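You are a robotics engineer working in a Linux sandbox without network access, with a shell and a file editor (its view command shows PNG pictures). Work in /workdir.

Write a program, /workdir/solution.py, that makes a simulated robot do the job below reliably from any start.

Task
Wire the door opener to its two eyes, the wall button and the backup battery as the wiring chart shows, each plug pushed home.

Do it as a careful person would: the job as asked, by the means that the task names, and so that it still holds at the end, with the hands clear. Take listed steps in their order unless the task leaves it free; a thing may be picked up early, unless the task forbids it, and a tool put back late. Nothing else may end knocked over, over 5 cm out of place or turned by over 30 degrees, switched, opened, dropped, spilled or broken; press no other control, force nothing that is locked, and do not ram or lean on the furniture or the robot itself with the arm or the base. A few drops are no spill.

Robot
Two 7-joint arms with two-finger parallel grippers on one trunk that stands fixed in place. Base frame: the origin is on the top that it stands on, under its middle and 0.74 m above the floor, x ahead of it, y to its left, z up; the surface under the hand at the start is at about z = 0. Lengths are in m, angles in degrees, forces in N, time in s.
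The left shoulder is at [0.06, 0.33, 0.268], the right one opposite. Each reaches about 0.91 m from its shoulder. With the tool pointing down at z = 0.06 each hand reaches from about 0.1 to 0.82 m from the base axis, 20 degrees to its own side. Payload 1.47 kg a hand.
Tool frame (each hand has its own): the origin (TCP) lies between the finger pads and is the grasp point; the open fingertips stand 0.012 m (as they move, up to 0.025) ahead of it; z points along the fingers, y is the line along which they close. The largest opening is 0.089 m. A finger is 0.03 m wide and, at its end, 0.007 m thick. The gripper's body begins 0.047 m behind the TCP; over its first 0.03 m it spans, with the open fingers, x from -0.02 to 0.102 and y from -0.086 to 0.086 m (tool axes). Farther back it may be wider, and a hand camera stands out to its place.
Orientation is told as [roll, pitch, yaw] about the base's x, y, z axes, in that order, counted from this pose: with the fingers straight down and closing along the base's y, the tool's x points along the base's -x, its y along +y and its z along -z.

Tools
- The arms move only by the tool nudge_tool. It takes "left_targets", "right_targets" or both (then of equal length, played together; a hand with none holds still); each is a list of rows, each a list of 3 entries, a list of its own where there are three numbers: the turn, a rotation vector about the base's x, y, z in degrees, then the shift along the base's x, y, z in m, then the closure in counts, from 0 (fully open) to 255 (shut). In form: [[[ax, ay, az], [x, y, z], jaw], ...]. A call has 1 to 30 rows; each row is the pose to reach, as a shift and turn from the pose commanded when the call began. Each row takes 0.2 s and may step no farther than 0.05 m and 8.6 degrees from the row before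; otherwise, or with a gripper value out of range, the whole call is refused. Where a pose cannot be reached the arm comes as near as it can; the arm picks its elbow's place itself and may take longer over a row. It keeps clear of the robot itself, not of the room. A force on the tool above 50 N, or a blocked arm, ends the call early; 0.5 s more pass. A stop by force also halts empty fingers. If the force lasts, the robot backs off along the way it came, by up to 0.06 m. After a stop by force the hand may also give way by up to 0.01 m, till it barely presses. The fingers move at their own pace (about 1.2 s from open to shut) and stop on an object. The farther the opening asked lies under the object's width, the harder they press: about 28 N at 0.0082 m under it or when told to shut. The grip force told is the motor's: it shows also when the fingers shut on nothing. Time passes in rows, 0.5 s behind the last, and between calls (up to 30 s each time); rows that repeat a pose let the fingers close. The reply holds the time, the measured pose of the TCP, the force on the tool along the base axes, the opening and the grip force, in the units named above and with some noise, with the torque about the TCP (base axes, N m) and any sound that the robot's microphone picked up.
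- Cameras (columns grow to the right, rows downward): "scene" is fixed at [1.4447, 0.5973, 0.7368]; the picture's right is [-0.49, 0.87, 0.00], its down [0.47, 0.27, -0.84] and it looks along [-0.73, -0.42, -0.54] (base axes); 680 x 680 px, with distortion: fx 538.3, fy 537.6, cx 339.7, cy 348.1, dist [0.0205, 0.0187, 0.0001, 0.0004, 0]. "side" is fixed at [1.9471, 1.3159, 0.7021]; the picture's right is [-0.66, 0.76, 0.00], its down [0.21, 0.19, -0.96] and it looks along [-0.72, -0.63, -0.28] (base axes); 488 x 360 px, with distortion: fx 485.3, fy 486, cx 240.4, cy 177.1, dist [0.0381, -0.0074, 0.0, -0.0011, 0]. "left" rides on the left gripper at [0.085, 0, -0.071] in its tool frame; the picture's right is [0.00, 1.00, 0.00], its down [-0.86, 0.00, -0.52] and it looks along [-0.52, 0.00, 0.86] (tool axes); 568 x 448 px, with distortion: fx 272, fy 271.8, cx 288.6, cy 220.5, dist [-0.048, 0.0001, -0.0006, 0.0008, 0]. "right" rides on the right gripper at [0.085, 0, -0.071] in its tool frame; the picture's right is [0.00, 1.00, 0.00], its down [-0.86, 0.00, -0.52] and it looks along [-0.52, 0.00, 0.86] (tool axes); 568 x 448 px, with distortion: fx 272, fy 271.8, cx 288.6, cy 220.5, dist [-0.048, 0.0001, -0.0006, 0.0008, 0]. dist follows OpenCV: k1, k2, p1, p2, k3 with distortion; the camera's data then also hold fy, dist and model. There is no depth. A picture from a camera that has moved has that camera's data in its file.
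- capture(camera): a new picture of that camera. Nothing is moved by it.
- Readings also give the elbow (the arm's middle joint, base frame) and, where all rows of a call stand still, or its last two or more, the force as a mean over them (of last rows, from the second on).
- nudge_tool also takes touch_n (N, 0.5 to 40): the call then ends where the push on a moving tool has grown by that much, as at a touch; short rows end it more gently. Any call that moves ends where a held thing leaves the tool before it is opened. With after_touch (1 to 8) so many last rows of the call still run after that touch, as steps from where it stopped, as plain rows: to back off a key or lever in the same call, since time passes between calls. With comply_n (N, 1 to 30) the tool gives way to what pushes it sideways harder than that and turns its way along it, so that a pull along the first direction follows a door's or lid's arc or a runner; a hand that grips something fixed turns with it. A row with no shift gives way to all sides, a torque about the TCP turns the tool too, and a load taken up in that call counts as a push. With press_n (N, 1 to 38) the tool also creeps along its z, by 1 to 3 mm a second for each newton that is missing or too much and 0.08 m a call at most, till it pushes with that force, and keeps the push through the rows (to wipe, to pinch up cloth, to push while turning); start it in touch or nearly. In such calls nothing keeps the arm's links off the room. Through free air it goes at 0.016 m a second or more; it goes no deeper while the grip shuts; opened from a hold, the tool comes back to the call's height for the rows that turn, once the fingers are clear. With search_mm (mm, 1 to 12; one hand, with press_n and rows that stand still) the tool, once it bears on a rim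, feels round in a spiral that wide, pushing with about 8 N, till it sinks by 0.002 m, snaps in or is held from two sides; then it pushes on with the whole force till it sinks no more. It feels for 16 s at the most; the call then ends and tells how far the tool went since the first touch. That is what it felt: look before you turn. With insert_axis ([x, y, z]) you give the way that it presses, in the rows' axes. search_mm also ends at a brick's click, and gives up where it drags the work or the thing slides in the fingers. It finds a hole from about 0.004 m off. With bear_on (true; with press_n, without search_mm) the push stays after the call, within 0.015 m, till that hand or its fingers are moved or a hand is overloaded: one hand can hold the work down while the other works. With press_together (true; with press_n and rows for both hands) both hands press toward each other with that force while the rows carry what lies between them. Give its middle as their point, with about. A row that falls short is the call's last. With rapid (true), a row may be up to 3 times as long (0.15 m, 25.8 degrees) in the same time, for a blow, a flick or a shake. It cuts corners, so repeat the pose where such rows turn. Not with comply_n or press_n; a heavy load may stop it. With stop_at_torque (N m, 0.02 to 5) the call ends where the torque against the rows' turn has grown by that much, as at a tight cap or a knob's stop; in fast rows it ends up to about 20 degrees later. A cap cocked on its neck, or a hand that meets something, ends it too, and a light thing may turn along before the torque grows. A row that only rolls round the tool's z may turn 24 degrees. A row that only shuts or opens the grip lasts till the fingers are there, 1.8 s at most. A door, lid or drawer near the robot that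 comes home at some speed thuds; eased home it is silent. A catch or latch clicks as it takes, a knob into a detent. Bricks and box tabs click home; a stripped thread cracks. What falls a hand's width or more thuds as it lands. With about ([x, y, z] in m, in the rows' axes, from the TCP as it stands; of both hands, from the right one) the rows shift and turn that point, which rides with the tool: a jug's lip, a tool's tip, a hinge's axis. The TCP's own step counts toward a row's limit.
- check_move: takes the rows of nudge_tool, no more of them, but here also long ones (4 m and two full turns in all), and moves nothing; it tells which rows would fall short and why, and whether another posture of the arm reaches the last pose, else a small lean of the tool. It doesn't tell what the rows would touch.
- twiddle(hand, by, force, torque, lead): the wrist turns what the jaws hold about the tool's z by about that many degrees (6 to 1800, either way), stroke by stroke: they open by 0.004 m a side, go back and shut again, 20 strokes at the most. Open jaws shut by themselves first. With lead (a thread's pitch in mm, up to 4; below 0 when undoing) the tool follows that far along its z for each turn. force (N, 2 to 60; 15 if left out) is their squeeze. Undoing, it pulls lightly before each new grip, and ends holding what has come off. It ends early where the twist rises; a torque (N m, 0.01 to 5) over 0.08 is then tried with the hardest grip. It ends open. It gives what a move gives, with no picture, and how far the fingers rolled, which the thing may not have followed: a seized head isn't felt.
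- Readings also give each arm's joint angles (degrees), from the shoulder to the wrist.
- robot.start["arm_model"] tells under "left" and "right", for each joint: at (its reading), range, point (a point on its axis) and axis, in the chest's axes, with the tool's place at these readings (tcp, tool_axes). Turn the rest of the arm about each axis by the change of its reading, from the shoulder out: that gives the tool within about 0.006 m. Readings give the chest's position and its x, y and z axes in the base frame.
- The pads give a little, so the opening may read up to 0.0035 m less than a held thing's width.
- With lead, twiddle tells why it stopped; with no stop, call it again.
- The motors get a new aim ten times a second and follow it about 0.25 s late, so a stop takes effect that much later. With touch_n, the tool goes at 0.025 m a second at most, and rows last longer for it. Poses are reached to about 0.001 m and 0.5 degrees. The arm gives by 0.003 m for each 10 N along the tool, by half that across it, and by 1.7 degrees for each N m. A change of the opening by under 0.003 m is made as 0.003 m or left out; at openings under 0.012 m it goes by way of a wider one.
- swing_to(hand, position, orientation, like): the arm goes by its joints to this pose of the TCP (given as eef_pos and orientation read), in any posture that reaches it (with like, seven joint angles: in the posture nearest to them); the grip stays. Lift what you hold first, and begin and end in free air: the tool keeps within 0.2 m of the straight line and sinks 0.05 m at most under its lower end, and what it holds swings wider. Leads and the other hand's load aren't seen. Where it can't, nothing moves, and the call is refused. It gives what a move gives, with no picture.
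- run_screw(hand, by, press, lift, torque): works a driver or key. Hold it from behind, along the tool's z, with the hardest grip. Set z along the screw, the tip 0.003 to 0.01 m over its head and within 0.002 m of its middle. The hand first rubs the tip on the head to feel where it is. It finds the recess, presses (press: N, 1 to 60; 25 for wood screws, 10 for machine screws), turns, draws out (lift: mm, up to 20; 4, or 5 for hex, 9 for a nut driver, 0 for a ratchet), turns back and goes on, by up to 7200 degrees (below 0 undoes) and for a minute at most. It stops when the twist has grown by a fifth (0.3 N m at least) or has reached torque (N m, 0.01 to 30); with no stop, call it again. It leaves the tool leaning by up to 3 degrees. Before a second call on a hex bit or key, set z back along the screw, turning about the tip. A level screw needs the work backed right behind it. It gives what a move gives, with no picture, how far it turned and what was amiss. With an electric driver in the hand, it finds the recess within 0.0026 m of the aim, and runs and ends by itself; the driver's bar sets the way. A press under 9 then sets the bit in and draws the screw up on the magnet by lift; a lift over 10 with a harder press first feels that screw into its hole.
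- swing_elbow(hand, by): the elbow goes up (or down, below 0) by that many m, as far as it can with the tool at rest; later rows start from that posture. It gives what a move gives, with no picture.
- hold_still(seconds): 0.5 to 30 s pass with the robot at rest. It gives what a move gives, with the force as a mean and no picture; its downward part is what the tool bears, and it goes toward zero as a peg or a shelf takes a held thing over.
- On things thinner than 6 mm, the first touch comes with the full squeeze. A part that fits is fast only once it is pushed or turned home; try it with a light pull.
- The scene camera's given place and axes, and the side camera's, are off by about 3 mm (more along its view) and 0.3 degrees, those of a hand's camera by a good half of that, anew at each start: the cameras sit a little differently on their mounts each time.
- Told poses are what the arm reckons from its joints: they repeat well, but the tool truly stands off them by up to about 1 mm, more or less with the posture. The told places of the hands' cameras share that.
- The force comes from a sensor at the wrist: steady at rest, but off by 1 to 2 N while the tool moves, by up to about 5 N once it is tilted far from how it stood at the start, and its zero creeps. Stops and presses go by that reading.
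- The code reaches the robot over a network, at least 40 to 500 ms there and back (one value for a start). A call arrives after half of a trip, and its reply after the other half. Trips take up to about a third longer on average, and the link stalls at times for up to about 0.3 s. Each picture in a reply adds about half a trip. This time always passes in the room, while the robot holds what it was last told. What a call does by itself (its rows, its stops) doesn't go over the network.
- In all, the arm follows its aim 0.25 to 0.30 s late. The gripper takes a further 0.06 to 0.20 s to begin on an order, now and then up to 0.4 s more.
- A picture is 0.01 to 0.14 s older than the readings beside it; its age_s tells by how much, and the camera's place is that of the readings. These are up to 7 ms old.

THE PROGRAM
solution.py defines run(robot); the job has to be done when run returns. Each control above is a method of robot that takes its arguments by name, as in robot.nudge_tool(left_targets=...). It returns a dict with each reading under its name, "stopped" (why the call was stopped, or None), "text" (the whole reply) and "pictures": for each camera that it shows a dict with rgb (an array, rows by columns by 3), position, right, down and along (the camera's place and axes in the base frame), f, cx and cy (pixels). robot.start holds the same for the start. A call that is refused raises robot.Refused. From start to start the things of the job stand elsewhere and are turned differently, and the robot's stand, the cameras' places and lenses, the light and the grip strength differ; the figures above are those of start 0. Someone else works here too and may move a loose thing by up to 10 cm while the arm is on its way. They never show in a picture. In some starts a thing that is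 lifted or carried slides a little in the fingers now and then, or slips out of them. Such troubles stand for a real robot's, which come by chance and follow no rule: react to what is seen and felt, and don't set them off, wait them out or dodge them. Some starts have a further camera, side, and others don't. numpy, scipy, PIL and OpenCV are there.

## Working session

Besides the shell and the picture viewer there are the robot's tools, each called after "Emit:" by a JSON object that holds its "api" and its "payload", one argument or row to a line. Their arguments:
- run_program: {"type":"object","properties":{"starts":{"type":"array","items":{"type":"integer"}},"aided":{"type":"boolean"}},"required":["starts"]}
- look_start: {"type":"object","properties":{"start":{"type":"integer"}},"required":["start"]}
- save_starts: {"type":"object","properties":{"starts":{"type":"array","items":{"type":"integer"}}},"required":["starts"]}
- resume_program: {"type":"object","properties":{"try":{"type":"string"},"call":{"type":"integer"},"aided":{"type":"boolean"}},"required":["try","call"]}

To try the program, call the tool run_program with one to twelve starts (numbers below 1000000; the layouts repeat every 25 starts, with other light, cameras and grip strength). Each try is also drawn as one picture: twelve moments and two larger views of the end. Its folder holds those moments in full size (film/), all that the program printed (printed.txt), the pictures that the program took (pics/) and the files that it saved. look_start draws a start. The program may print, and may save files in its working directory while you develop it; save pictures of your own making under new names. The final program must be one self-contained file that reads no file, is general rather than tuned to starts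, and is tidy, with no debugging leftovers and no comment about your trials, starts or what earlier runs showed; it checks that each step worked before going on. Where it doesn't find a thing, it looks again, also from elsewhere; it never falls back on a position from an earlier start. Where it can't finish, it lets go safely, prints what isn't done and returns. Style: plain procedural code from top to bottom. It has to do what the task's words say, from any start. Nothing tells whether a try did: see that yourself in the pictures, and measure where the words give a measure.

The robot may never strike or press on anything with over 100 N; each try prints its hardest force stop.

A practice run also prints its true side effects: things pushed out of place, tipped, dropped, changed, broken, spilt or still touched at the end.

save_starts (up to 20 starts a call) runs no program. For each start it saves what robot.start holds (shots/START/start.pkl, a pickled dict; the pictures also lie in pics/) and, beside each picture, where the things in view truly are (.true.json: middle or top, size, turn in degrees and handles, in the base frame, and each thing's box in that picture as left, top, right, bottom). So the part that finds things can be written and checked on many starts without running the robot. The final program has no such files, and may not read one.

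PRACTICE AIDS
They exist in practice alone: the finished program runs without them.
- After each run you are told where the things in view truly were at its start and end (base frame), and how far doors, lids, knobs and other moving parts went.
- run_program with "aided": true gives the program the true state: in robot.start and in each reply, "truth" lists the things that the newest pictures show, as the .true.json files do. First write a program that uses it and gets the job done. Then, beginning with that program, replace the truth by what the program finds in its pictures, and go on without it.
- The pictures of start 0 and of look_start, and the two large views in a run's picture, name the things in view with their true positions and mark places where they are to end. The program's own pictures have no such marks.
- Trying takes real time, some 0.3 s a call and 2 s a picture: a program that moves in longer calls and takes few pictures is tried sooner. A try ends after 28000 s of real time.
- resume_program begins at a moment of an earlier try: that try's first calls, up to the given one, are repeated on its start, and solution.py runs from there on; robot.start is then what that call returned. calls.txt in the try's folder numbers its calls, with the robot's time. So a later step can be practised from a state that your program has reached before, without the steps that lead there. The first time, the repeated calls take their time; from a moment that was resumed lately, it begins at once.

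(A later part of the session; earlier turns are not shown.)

View /workdir/v/a.png

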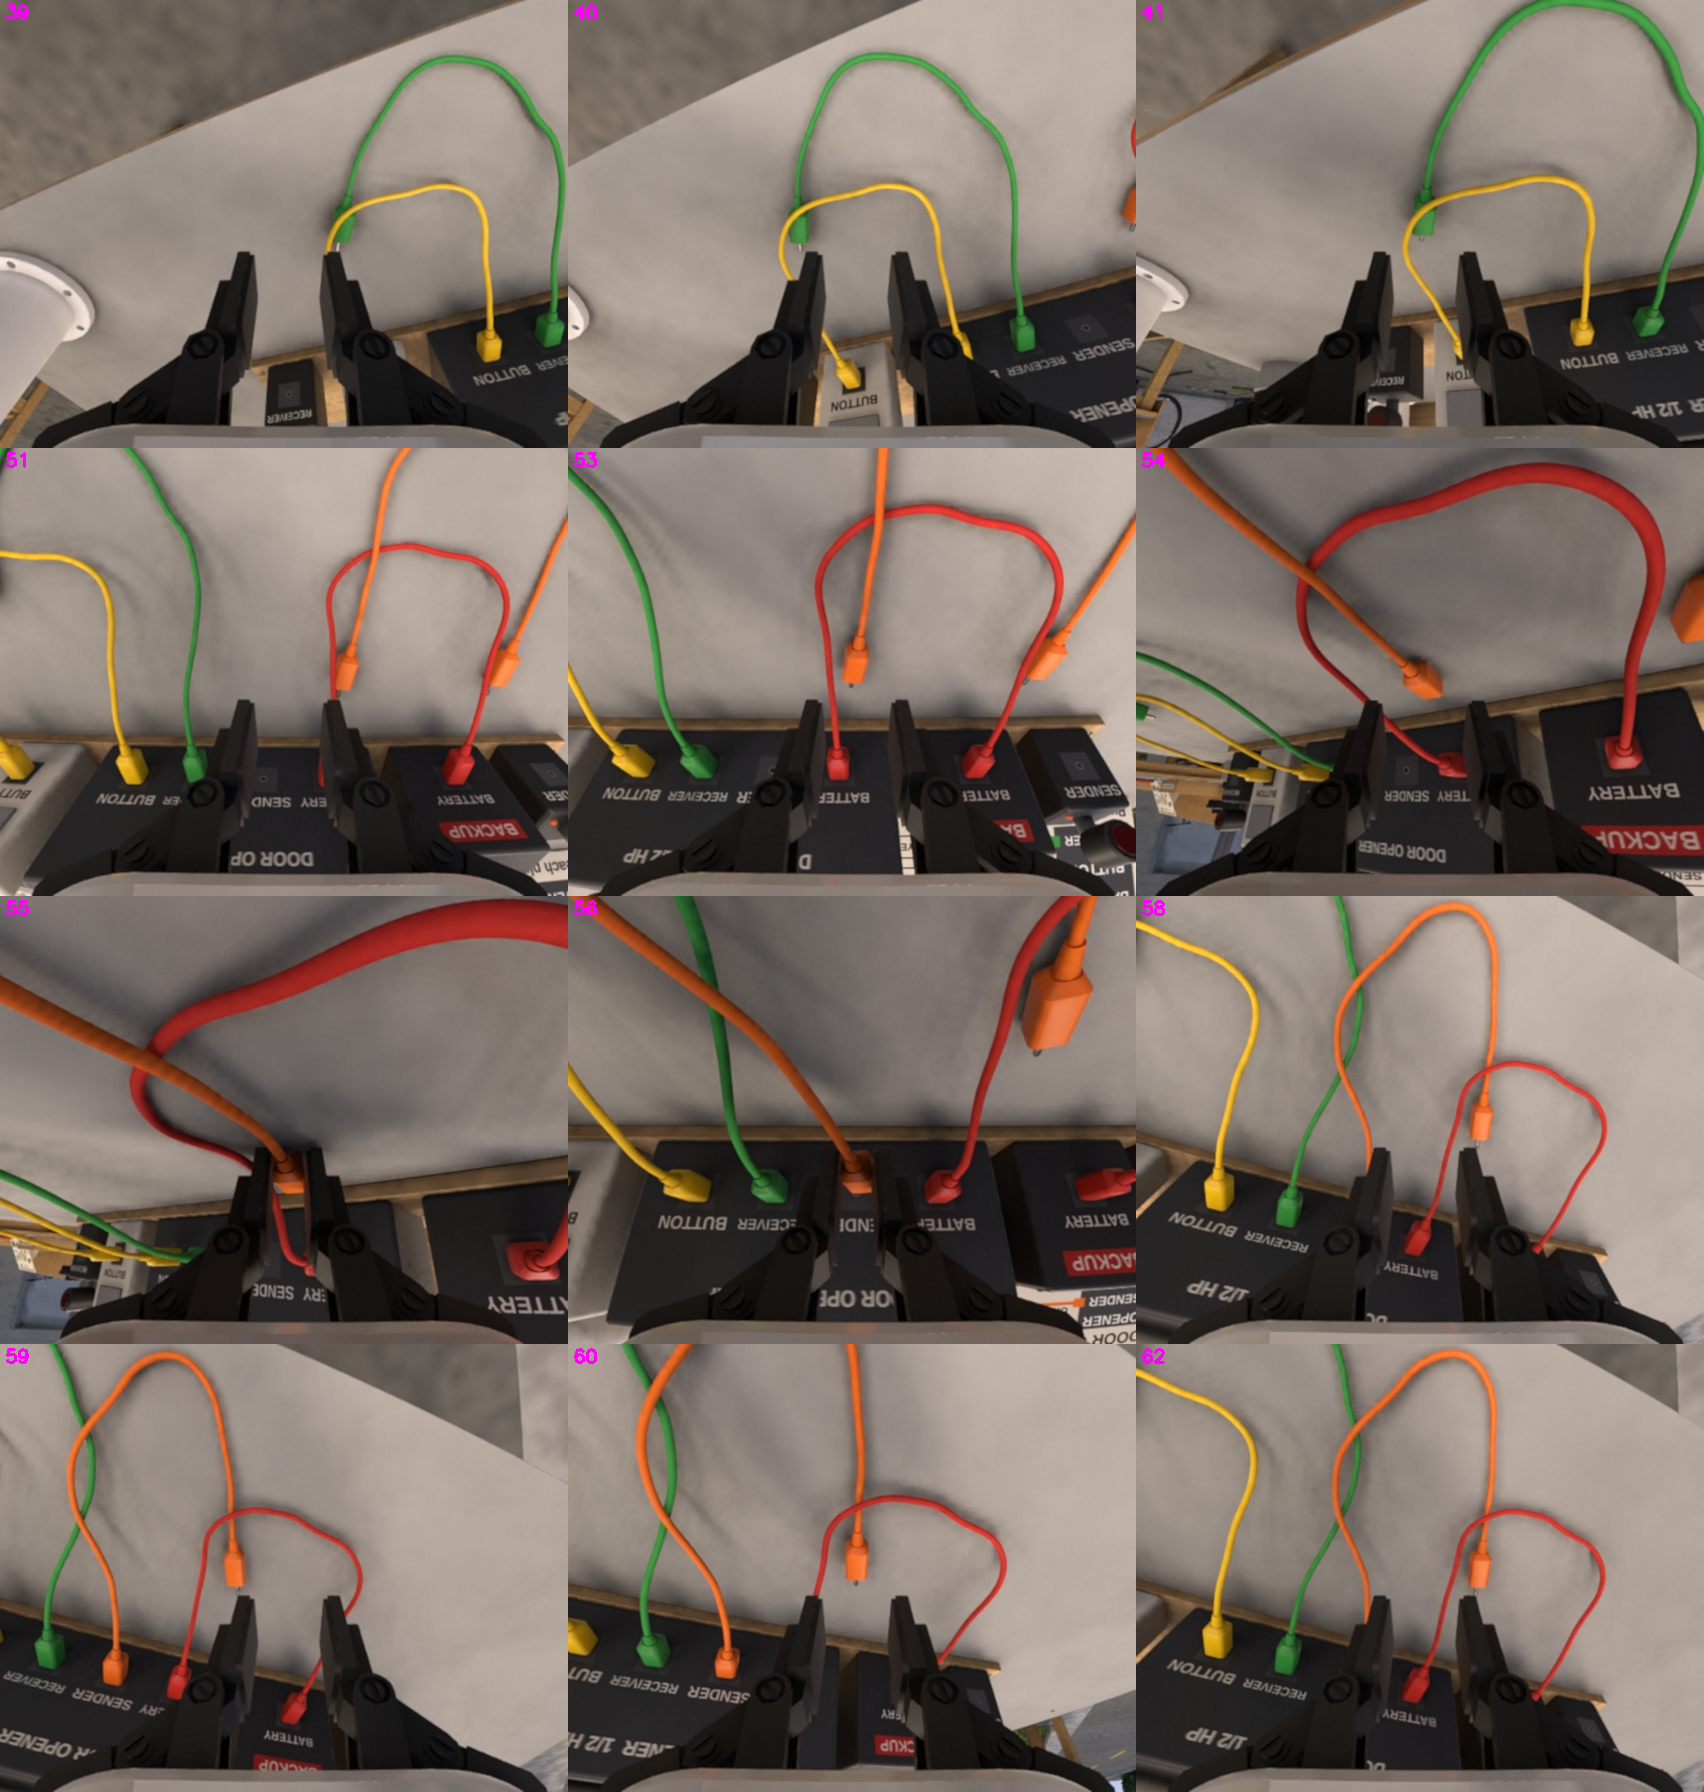

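```bash
cd /workdir && ls && cat build.sh && wc -l src/*.py && cat src/a_head.py src/b_pict.py
```

```text
build.sh
geo.py
kin.py
lib0.py
load.py
mont.py
pics
runs
shots
show.py
solution.py
src
start0
t1.py
t10.py
t11.py
t12.py
t13.py
t2.py
t3.py
t4.py
t5.py
t6.py
t7.py
t8.py
t9.py
v
#!/bin/bash
cd /workdir
if [ "$1" = final ]; then cat $(ls src/*.py | grep -v y_debug) | grep -v '# DBG$' > solution.py; else cat src/*.py > solution.py; fi
python -c "import ast;ast.parse(open('solution.py').read())" && wc -l solution.py
  153 src/a_head.py
  127 src/b_pict.py
   89 src/c_board.py
  154 src/d_plug.py
  170 src/e_arm.py
   57 src/f_setup.py
  135 src/g_pick.py
  102 src/h_plug.py
   26 src/y_debug.py
   41 src/z_run.py
 1054 total
"""Wire the door opener: eight plugs, each picked from the table and pushed into its socket.

Everything is reckoned in the board's frame: the origin lies on the table under the middle of
the opener's front, x runs along that front, y points out of it and z is up. A plug's frame has
its origin in the middle of the shoulder that seats on the socket and y toward the cable, so a
plug that is home stands unturned at its socket. A pose is a pair (position, rotation matrix).
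"""
import itertools

import cv2
import numpy as np
from scipy import ndimage
from scipy.spatial.transform import Rotation

# ---------------------------------------------------------------- the things of the job

# Sockets: place along the front and kind of connector.
SOCKETS = {
    "receiver eye": (-0.281, "jack"),
    "wall button": (-0.188, "modular"),
    "opener BUTTON": (-0.081, "modular"),
    "opener RECEIVER": (-0.027, "jack"),
    "opener SENDER": (0.027, "jack"),
    "opener BATTERY": (0.081, "barrel"),
    "backup battery": (0.188, "barrel"),
    "sender eye": (0.281, "jack"),
}
# The wiring chart.
CHART = {
    "orange": ("opener SENDER", "sender eye"),
    "red": ("opener BATTERY", "backup battery"),
    "yellow": ("opener BUTTON", "wall button"),
    "green": ("opener RECEIVER", "receiver eye"),
}
SOCKET_Z = 0.050
TIP_LENGTH = {"jack": 0.014, "barrel": 0.010, "modular": 0.013}
HOLE = {"jack": (0.0040, 0.0040), "barrel": (0.0060, 0.0060), "modular": (0.0125, 0.0085)}
HUES = {"red": (-25, 11), "orange": (11, 38), "yellow": (38, 78), "green": (90, 170)}
PLUG_HALF = 0.0075
PLUG_LENGTH = 0.040
CABLE_LENGTH = 0.34

# The board and what stands on it, as boxes (x0, x1, y0, y1, z0, z1).
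BOXES = np.array([
    (-0.330, 0.330, -0.180, 0.000, 0.000, 0.012),    # board
    (-0.125, 0.125, -0.160, 0.000, 0.012, 0.132),    # opener
    (-0.105, 0.105, -0.140, -0.012, 0.132, 0.174),   # lamp and sprocket
    (0.143, 0.233, -0.070, 0.000, 0.012, 0.112),     # battery
    (-0.223, -0.153, -0.040, 0.002, 0.012, 0.132),   # wall button
    (0.254, 0.308, -0.045, 0.004, 0.012, 0.120),     # sender eye
    (-0.308, -0.254, -0.045, 0.004, 0.012, 0.120),   # receiver eye
])

# Contrasts by which the board is known from above: the kind of shade, a patch (x0, x1, y0, y1, z)
# that has more of it and a patch that has less.
LANDMARKS = [
    ("grey", (-0.09, 0.09, -0.075, -0.050, 0.165), (-0.12, 0.12, -0.155, -0.140, 0.132)),
    ("grey", (-0.09, 0.09, -0.045, -0.020, 0.165), (-0.12, 0.12, -0.004, -0.002, 0.100)),
    ("grey", (0.00, 0.09, -0.075, -0.020, 0.165), (0.15, 0.23, -0.065, -0.005, 0.112)),
    ("grey", (-0.219, -0.157, -0.036, -0.004, 0.132), (-0.123, -0.121, -0.150, -0.010, 0.110)),
    ("grey", (-0.219, -0.157, -0.036, -0.004, 0.132), (-0.303, -0.259, -0.040, -0.004, 0.070)),
    ("grey", (-0.12, 0.12, -0.215, -0.190, 0.000), (-0.12, 0.12, -0.158, -0.150, 0.120)),
    ("cork", (-0.325, -0.14, -0.175, -0.080, 0.012), (-0.33, -0.14, -0.215, -0.190, 0.000)),
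    ("cork", (0.140, 0.325, -0.175, -0.090, 0.012), (0.14, 0.33, 0.010, 0.030, 0.000)),
]

# ---------------------------------------------------------------- the hand

TOOL_DOWN = np.diag([-1.0, 1.0, -1.0])
FULL_OPENING = 0.0888
FINGER_HALF = 0.015
FINGER_TIP = 0.0245
CAMERA_PLACE = np.array([0.085, 0.0, -0.071])
WRIST_BACK, WRIST_ASIDE = 0.247, 0.076
EASY_STRETCH, EASY_NEARNESS = 0.635, 0.222
TILT = 19
# The hand behind its fingers, as boxes in the tool frame.
HAND_BOXES = [
    (-0.015, 0.015, -0.026, 0.026, -0.020, 0.024),   # fingers
    (-0.012, 0.012, -0.064, 0.064, -0.065, -0.030),  # knuckles
    (-0.022, 0.031, -0.051, 0.051, -0.150, -0.047),  # body
    (-0.055, -0.030, -0.017, 0.017, -0.120, -0.082),  # plug box
    (0.030, 0.107, -0.018, 0.018, -0.100, -0.067),   # camera
    (-0.045, 0.045, -0.045, 0.045, -0.250, -0.150),  # wrist
]
# Edges of an open finger as the hand's camera sees them (tool frame), with the finger to their right.
FINGER_EDGES = np.array([
    [(0.0164, 0.0466, 0.0100), (0.0164, 0.0502, 0.0100)],
    [(0.0164, 0.0517, 0.0087), (0.0164, 0.0517, -0.0043)],
    [(-0.0103, 0.0443, 0.0101), (0.0127, 0.0443, 0.0101)],
    [(-0.0131, 0.0444, -0.0233), (-0.0131, 0.0444, 0.0067)],
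])

STATE = {}


# ---------------------------------------------------------------- geometry

def turn(axis, degrees):
    return Rotation.from_euler(axis, degrees, degrees=True).as_matrix()


def unit(vectors):
    return vectors / (np.linalg.norm(vectors, axis=-1, keepdims=True) + 1e-12)


def wrap(degrees):
    return (degrees + 180.0) % 360.0 - 180.0


def place(pose, points):
    return np.asarray(points) @ pose[1].T + pose[0]


def chain(outer, inner):
    return place(outer, inner[0]), outer[1] @ inner[1]


def inverse(pose):
    return -pose[1].T @ pose[0], pose[1].T


def shifted(pose, shift):
    return pose[0] + shift, pose[1]


def posed(numbers):
    """The pose of (x, y, z, yaw, pitch, roll); a positive pitch raises a plug's cable end."""
    return np.array(numbers[:3], float), turn("ZXY", numbers[3:6])


def angles(rotation):
    return Rotation.from_matrix(rotation).as_euler("ZXY", degrees=True)


def corners(box):
    return np.array(list(itertools.product(box[0:2], box[2:4], box[4:6])))


def grid(*axes):
    return np.stack(np.meshgrid(*axes, indexing="ij"), -1).astype(float)


def filled(box, spacing):
    """Points that fill the box, no farther apart than the spacing."""
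    spans = np.reshape(box, (3, 2))
    return grid(*(np.linspace(low, high, int(np.ceil((high - low) / spacing)) + 1) for low, high in spans)).reshape(-1, 3)


def socket_point(name):
    return np.array([SOCKETS[name][0], 0.0, SOCKET_Z])


# ---------------------------------------------------------------- pictures

def make_view(picture):
    """A picture with its camera, white-balanced and split into brightness and the leads' colours."""
    rgb = picture["rgb"].astype(np.float32)
    some = rgb[::4, ::4].reshape(-1, 3)
    top = some.max(1)
    plain = some[(top > 60) & (top < 245) & (top - some.min(1) < 0.3 * top)]
    if len(plain) > 200:
        rgb /= np.median(plain / plain.mean(1, keepdims=True), 0)
    hue, saturation, value = cv2.split(cv2.cvtColor(cv2.GaussianBlur(rgb, (0, 0), 0.6), cv2.COLOR_RGB2HSV))
    hue = (hue + 60) % 360 - 60
    glare = np.clip((picture["rgb"][..., 0].astype(np.float32) - 240) / 15, 0, 1)
    hue = np.where((hue > 0) & (hue < 80), hue * (1 - 0.14 * glare), hue)
    tint = saturation * value / (value + 25)
    axes = np.array([picture["right"], picture["down"], picture["along"]], float)
    view = {
        "camera": (np.array(picture["position"], float), Rotation.from_matrix(axes.T).as_matrix()),
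        "focal": np.array([picture["f"], picture.get("fy", picture["f"])]),
        "centre": np.array([picture["cx"], picture["cy"]]),
        "dist": np.array(picture.get("dist", np.zeros(5)), float),
        "grey": rgb.mean(2),
        "cork": ((hue > 26) & (hue < 44) & (saturation > 0.22) & (saturation < 0.62)).astype(np.float32),
        "open": np.ones(hue.shape, np.float32),
        "tint": {colour: tint * ((hue > low) & (hue <= high)) for colour, (low, high) in HUES.items()},
    }
    view["rgb"] = picture["rgb"]  # DBG
    return view


def project(view, points):
    """Pixels of the points; those out of the lens's field land far outside the picture."""
    local = (np.asarray(points, float) - view["camera"][0]) @ view["camera"][1]
    depth = np.maximum(local[..., 2], 1e-3)
    x, y = local[..., 0] / depth, local[..., 1] / depth
    k1, k2, p1, p2, k3 = view["dist"][:5]
    r2 = np.minimum(x * x + y * y, 3.0)
    scale = 1 + r2 * (k1 + r2 * (k2 + r2 * k3))
    near = r2 < 3.0
    u = x * scale + near * (2 * p1 * x * y + p2 * (r2 + 2 * x * x))
    v = y * scale + near * (2 * p2 * x * y + p1 * (r2 + 2 * y * y))
    pixels = np.stack([u, v], -1) * view["focal"] + view["centre"]
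    return np.where(local[..., 2:] > 1e-3, np.clip(pixels, -4000, 4000), -4000.0)


def sample(image, pixels):
    flat = pixels.reshape(-1, 2)
    values = ndimage.map_coordinates(image, [flat[:, 1], flat[:, 0]], order=1, cval=0.0)
    return values.reshape(pixels.shape[:-1])


def coloured(view, colour, pixels):
    return np.clip((sample(view["tint"][colour], pixels) - 0.16) / 0.14, 0, 1)


def cast(view, points, height):
    """Where the camera's rays through the points meet the level plane at that height."""
    eye = view["camera"][0]
    return eye + (points - eye) * ((height - eye[2]) / (points[..., 2:] - eye[2]))


def fill_hull(image, pixels, value):
    hull = cv2.convexHull(np.round(pixels * 16).astype(np.int32))
    cv2.fillConvexPoly(image, hull, value, cv2.LINE_8, 4)


def hide_hand(view, tool, opening):
    """Mark the part of a hand camera's picture that the hand itself covers."""
    tip = FINGER_TIP - 0.013 * (opening / FULL_OPENING) ** 3
    half = opening / 2
    parts = [corners((-0.017, 0.017, half - 0.001, half + 0.010, tip - 0.040, tip + 0.002)),
             corners((-0.017, 0.012, half - 0.001, half + 0.017, tip - 0.045, tip - 0.009)),
             np.vstack([corners((-0.015, 0.015, half, half + 0.020, tip - 0.050, tip - 0.033)),
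                        corners((-0.012, 0.012, half, half + 0.055, tip - 0.085, tip - 0.062))])]
    for part, side in itertools.product(parts, (1, -1)):
        fill_hull(view["open"], project(view, place(tool, part * (1, side, 1))), 0)
    body = project(view, place(tool, (0.033, 0.0, -0.044)))[1]
    view["open"][int(body) - 8:] = 0


def find_edges(image, pixels, normals, reach):
    """Along each normal, the offset in pixels and the height of the nearest strong fall in the image."""
    steps = np.arange(-reach - 1.0, reach + 1.01, 0.5)
    profile = sample(image, pixels[:, None] + steps[:, None] * normals[:, None])
    fall = -ndimage.gaussian_filter1d(profile, 1.6, axis=1, order=1, mode="nearest")
    best = np.argmax((fall * np.exp(-0.5 * (steps / reach) ** 2))[:, 2:-2], 1) + 2
    rows = np.arange(len(pixels))
    best = np.clip(best + np.argmax([fall[rows, best + k] for k in (-1, 0, 1)], 0) - 1, 1, len(steps) - 2)
    before, peak, after = (fall[rows, best + k] for k in (-1, 0, 1))
    bend = np.minimum(before - 2 * peak + after, -1e-6)
    return steps[best] + 0.5 * np.clip(0.5 * (before - after) / bend, -1, 1), peak


def robust_step(misses, guess, prior, spread, weights, scale):
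    """One Gauss-Newton step on the weighted misses (pixels), held toward the prior by its spread."""
    now = misses(guess)
    slopes = np.stack([(misses(guess + step) - now) / 0.01 for step in np.diag(spread * 0.01)], 1)
    weights = weights / (1 + (now / scale) ** 2) ** 2
    normal = slopes.T @ (slopes * weights[:, None]) + np.eye(len(guess))
    pull = slopes.T @ (weights * now) + (guess - prior) / spread
    return guess - np.linalg.solve(normal, pull) * spread


def mount_shift(views):
    """How far the hand's camera sits from its told place (tool frame), judged by the open fingers."""
    view = dict(views[0], camera=chain(inverse(views[0]["tool"]), views[0]["camera"]))
    bright = np.sort([v["grey"] / np.median(v["grey"]) for v in views], 0)[-1]
    dark = -np.sqrt(cv2.GaussianBlur(bright, (0, 0), 0.7))
    points, normals = [], []
    for (first, last), side in itertools.product(FINGER_EDGES, (1, -1)):
        line = np.linspace(first, last, 8) * (1, side, 1)
        along = unit(np.diff(project(view, line[[0, -1]]), axis=0))[0]
        points.append(line)
        normals.append(np.tile(side * np.array([along[1], -along[0]]), (8, 1)))
    points, normals = np.vstack(points), np.vstack(normals)
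    shift = np.zeros(3)
    for reach in (10, 8, 5, 3, 2):
        pixels = project(view, points - shift)
        offsets, falls = find_edges(dark, pixels, normals, reach)
        edges = pixels + offsets[:, None] * normals
        for _ in range(3):
            shift = robust_step(lambda s: ((project(view, points - s) - edges) * normals).sum(1), shift,
                                np.zeros(3), np.full(3, 0.002), np.clip(falls / 0.02, 0, 1), 0.6 * reach)
    STATE["dbg"] = (((project(view, points - shift) - edges) * normals).sum(1), falls)  # DBG
    return shift
```

```bash
cd /workdir && cat src/c_board.py src/d_plug.py
```

```text
# ---------------------------------------------------------------- finding the board

def spot_board(views):
    """The board's rough pose in the views' frame, and how well it fits (0 to 1)."""
    cell, low = 0.004, np.array([-0.5, -1.3])
    xs, ys = low[0] + cell * np.arange(525), low[1] + cell * np.arange(650)

    def patch(shade, x0, x1, y0, y1, height):
        total, seen = 0.0, 1e-6
        for view in views:
            pixels = project(view, grid(xs, ys, [height])[:, :, 0])
            visible = sample(view["open"], pixels)
            image = view["cork"] if shade == "cork" else np.log(view["grey"] + 20)
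            total, seen = total + visible * sample(image, pixels), seen + visible
        points = grid(np.linspace(x0, x1, 5), np.linspace(y0, y1, 3)).reshape(-1, 2)
        return np.stack([total / seen, np.ones_like(total)], -1) * np.minimum(seen, 2)[..., None], points

    def level(layer, points, places, yaw):
        cells = np.rint((places[:, None] + points @ turn("z", yaw)[:2, :2].T - low) / cell).astype(int)
        total, seen = layer[cells[..., 0], cells[..., 1]].mean(1).T
        return total / (seen + 1e-6), seen

    def best_of(places, yaws):
        scores = np.zeros((len(yaws), len(places)))
        for (row, yaw), pair in itertools.product(enumerate(yaws), pairs):
            (more, seen_more), (less, seen_less) = (level(*side, places, yaw) for side in pair)
            scores[row] += np.tanh(1.5 * (more - less)) * np.sqrt(np.minimum(seen_more, seen_less) / 2) / len(pairs)
        row, column = np.unravel_index(scores.argmax(), scores.shape)
        return places[column], yaws[row], scores.max()

    pairs = [(patch(shade, *more), patch(shade, *less)) for shade, more, less in LANDMARKS]
    middle, yaw, fit = best_of(grid(np.arange(0.0, 1.1, 0.02), np.arange(-0.8, 0.8, 0.02)).reshape(-1, 2),
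                               np.arange(-180, 180, 8.0))
    near = np.arange(-0.03, 0.031, 0.002)
    middle, yaw, fit = best_of(middle + grid(near, near).reshape(-1, 2), yaw + np.arange(-10, 10.1, 0.5))
    return posed([*middle, 0, yaw, 0, 0]), fit


FACE_CELL = 0.00025


def socket_pattern(name, half_width, half_height):
    """A socket as it looks on its front: a plate, a bright rim and a dark hole."""
    width, height = HOLE[SOCKETS[name][1]]
    x, z = np.abs(grid(*(FACE_CELL * np.arange(-n, n + 1) for n in (half_width, half_height)))).transpose(2, 0, 1)
    outside = np.hypot(x, z) - width / 2 if width == height else np.maximum(x - width / 2, z - height / 2)
    pattern = np.where(np.maximum(x, z) < 0.0125, 0.0, 1.2 if name == "wall button" else -0.3)
    pattern = np.where(outside < 0, -0.6, np.where(outside < 0.0009, 1.2, pattern))
    return ndimage.gaussian_filter(pattern, (1.8, 2.4)).astype(np.float32)


def socket_match(view, name, reach, half_width=0.016, half_height=0.016):
    """How like the socket the front looks at shifts (x, z) within reach; None where it is hidden."""
    cells = [int(round(size / FACE_CELL)) for size in (reach, half_width, half_height)]
    xs, zs = (FACE_CELL * np.arange(-cells[0] - n, cells[0] + n + 1) for n in cells[1:])
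    pixels = project(view, socket_point(name) + grid(xs, [0], zs)[:, 0])
    sight = unit(view["camera"][0] - socket_point(name))
    core = pixels[cells[0]:-cells[0], cells[0]:-cells[0]]
    if sample(view["open"], core).mean() < 0.97 or sight[1] < 0.33 or abs(sight[0]) > 0.6:
        return None
    front = np.log(sample(view["grey"], pixels) + 12).astype(np.float32)
    return cv2.matchTemplate(front, socket_pattern(name, *cells[1:]), cv2.TM_CCOEFF_NORMED)


def match_at(view, name, match, points):
    """The match's value for the socket standing at each of the points."""
    eye = view["camera"][0]
    on_front = eye + (points - eye) * (eye[1] / (eye[1] - points[..., 1:2])) - socket_point(name)
    return sample(match, on_front[..., [2, 0]] / FACE_CELL + len(match) // 2)


def fit_sockets(views, reach, step):
    """The board's pose in the views' frame, to a step of so many m, and how well each socket fits."""
    matches = [(view, name, socket_match(view, name, 1.6 * reach)) for view in views for name in SOCKETS]
    matches = [entry for entry in matches if entry[2] is not None]
    span = np.arange(-reach, reach + step / 2, step)
    shifts = grid(span, span, span)
    scores = []
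    for view, name, match in matches:
        points = socket_point(name) + shifts * (1, 1, 0)
        points[..., 1] += shifts[..., 2] * SOCKETS[name][0] / 0.3
        scores.append(match_at(view, name, match, points).ravel())
    if not scores:
        return posed(np.zeros(6)), []
    best = np.sum(scores, 0).argmax()
    x, y, swing = shifts.reshape(-1, 3)[best]
    return posed([x, y, 0, np.degrees(swing / 0.3), 0, 0]), [score[best] for score in scores]


# ---------------------------------------------------------------- finding the plugs

def plug_parts():
    """Points that span a plug's body and its strain relief (plug frame)."""
    def section(y, half, radius):
        around = np.radians(np.arange(11.25, 360, 22.5))
        rim = np.stack([np.cos(around), 0 * around, np.sin(around)], 1)
        return np.sign(rim) * (half - radius) + radius * rim + (0, y, 0)

    body = [section(0.0, 0.0068, 0.002), section(0.001, PLUG_HALF, 0.0025),
            section(0.026, PLUG_HALF, 0.0025), section(0.030, 0.0045, 0.003)]
    return np.vstack(body), np.vstack([section(0.029, 0.004, 0.004), section(PLUG_LENGTH, 0.0028, 0.0028)])


PLUG_PARTS = plug_parts()


def outline(view, pose):
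    """Points on a plug's outline in the view (plug frame) and the outward normals in the picture."""
    pixels = [project(view, place(pose, part)).astype(np.float32) for part in PLUG_PARTS]
    points, normals = [], []
    for part, own, other in zip(PLUG_PARTS, pixels, pixels[::-1]):
        loop = cv2.convexHull(own, returnPoints=False)[:, 0]
        loop = np.append(loop, loop[0])
        run = np.append(0, np.cumsum(np.linalg.norm(np.diff(own[loop], axis=0), axis=1)))
        marks = np.linspace(0, run[-1], 44 if part is PLUG_PARTS[0] else 14, endpoint=False)
        on_loop = np.stack([np.interp(marks, run, axis) for axis in part[loop].T], 1)
        along = unit(np.diff(own[loop], axis=0))[np.clip(np.searchsorted(run, marks, "right") - 1, 0, len(loop) - 2)]
        cover = cv2.convexHull(other)
        free = np.array([cv2.pointPolygonTest(cover, tuple(pixel), True) < -1
                         for pixel in project(view, place(pose, on_loop))]) & (on_loop[:, 1] < 0.039)
        points.append(on_loop[free])
        normals.append(along[free, ::-1] * (1, -1))
    return np.vstack(points), np.vstack(normals)


def plug_likeness(views, colour, pose):
    """How like a plug in this pose the pictures look (about 0 to 1); None where none of them shows it."""
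    total, seen = 0.0, 0.0
    for view in views:
        points, normals = outline(view, pose)
        pixels = project(view, place(pose, points))
        step = normals * max(1.5, 0.0022 * view["focal"][0] / np.linalg.norm(pose[0] - view["camera"][0]))
        visible = sample(view["open"], pixels + step) * sample(view["open"], pixels - step)
        inner = np.where(points[:, 1:2] > 0.030, 0.6, 1.0) * step
        contrast = coloured(view, colour, pixels - inner) - coloured(view, colour, pixels + step)
        total, seen = total + (visible * contrast).sum(), seen + visible.sum()
    return total / seen if seen > 25 else None


def fit_plug(views, colour, numbers, spread, reaches=(0.004, 0.003, 0.002, 0.0015)):
    """The pose numbers that lay the plug's outline on the pictures, starting from and held toward the given."""
    prior = numbers = np.array(numbers, float)
    for reach in reaches:
        found = []
        for view in views:
            points, normals = outline(view, posed(numbers))
            pixels = project(view, place(posed(numbers), points))
            span = max(2.0, reach * view["focal"][0] / np.linalg.norm(numbers[:3] - view["camera"][0]))
            offsets, falls = find_edges(view["tint"][colour], pixels, normals, span)
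            edges = pixels + offsets[:, None] * normals
            weights = np.clip(falls / 0.03, 0, 1) * sample(view["open"], edges + 2 * normals)
            found.append((view, points, normals, edges, weights, span))

        def misses(guess):
            return np.concatenate([((project(view, place(posed(guess), points)) - edges) * normals).sum(1)
                                   for view, points, normals, edges, _, _ in found])

        for _ in range(2):
            numbers = robust_step(misses, numbers, prior, np.array(spread), np.concatenate([f[4] for f in found]),
                                  0.7 * max(f[5] for f in found))
    return numbers


LYING = (0.01, 0.01, 1e-5, 30, 0.01, 0.01)
TILTED = (0.01, 0.01, 0.003, 30, 6, 6)


def solids():
    """The boxes of the board and of the plugs that are home."""
    plugs = [np.repeat(socket_point(name), 2) + (-0.009, 0.009, 0.0, 0.036, -0.009, 0.009) for name in STATE["home"]]
    return np.array([*BOXES, *plugs])


def table_view(view):
    """The view without what stands on the board and without the plugs that are home."""
    view = dict(view, open=view["open"].copy())
    for box in solids():
        pixels = project(view, filled(box, 0.012))
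        pixels = pixels[(np.abs(pixels - view["centre"]) < 1.25 * view["centre"]).all(1)]
        if len(pixels) > 2:
            fill_hull(view["open"], pixels, 0)
    return view


def find_plugs(views, colour, area=(-0.56, 0.56, -0.10, 0.30)):
    """Pose numbers of the plugs of that colour that lie on the table, the best seen first."""
    views = [table_view(view) for view in views]
    xs, ys = np.arange(area[0], area[1], 0.0015), np.arange(area[2], area[3], 0.0015)
    total, seen = 0.0, 0.05
    for view in views:
        pixels = project(view, grid(xs, ys, [PLUG_HALF])[:, :, 0])
        weight = sample(view["open"], pixels)
        total, seen = total + weight * coloured(view, colour, pixels), seen + weight
    solid = ndimage.gaussian_filter(total / seen, 3.3) - 0.5 * ndimage.gaussian_filter(total / seen, 12)
    peaks = np.argwhere((solid == ndimage.maximum_filter(solid, 9)) & (solid > 0.38))
    plugs = []
    for i, j in peaks[np.argsort(-solid[tuple(peaks.T)])][:8]:
        middle = np.array([xs[i], ys[j], PLUG_HALF])
        near = [view for view in views if sample(view["open"], project(view, middle)) > 0.5]
        guesses = [[*(middle - turn("z", yaw) @ (0, 0.015, 0)), yaw, 0, 0] for yaw in range(0, 360, 15)]
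        likeness = np.array([plug_likeness(near, colour, posed(guess)) or 0 for guess in guesses])
        axis = int(np.argmax(likeness + np.roll(likeness, 12)))
        fits = [fit_plug(near, colour, guesses[k % 24], LYING) for k in (axis, axis + 12) if likeness.max() > 0.25]
        plugs += [((plug_likeness(near, colour, posed(fit)) or 0) + 0.3 * cable_shown(near, colour, fit), fit)
                  for fit in fits]
    STATE["dbg"] = plugs  # DBG
    kept = []
    for likeness, numbers in sorted(plugs, key=lambda plug: -plug[0]):
        if likeness > 0.75 and all(np.linalg.norm(middle_of(numbers) - middle_of(other)) > 0.013 for other in kept):
            kept.append(numbers)
    return kept


def middle_of(numbers):
    return place(posed(numbers), (0, 0.015, 0))


def cable_shown(views, colour, numbers):
    """How much more of the colour lies behind the plug than before it (-1 to 1)."""
    ends = grid([-0.002, 0, 0.002], [0.036, 0.041, 0.046, -0.006, -0.011, -0.016], [0])[:, :, 0]
    shown = [coloured(view, colour, project(view, place(posed(numbers), ends))).max(0) for view in views]
    return np.mean(shown, 0) @ np.repeat([1, -1], 3) / 3


def clutter_around(views, colour, plug):
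    """Points of other plugs and of cables near this plug, carved out of the views."""
    points = plug[0] * (1, 1, 0) + filled((-0.045, 0.045, -0.030, 0.070, 0.002, 0.060), 0.002) @ turn(
        "z", angles(plug[1])[0]).T
    own = place(plug, np.vstack([corners((-0.0095, 0.0095, -0.002, 0.030, -0.0095, 0.0095)),
                                 corners((-0.005, 0.005, 0.03, 0.046, -0.005, 0.005))]))
    votes, empty = np.zeros((len(HUES), len(points))), np.zeros(len(points), bool)
    for view in map(table_view, views):
        pixels = project(view, points)
        hidden = np.zeros_like(view["open"])
        fill_hull(hidden, project(view, own), 1)
        visible = sample(view["open"], pixels) > 0.5
        shown = np.array([coloured(view, other, pixels) > 0.5 for other in HUES]) & visible
        empty |= visible & ~shown.any(0)
        shown[list(HUES).index(colour)] &= sample(hidden, pixels) < 0.5
        votes += shown
    return points[~empty & (votes.max(0) >= 2)]
```

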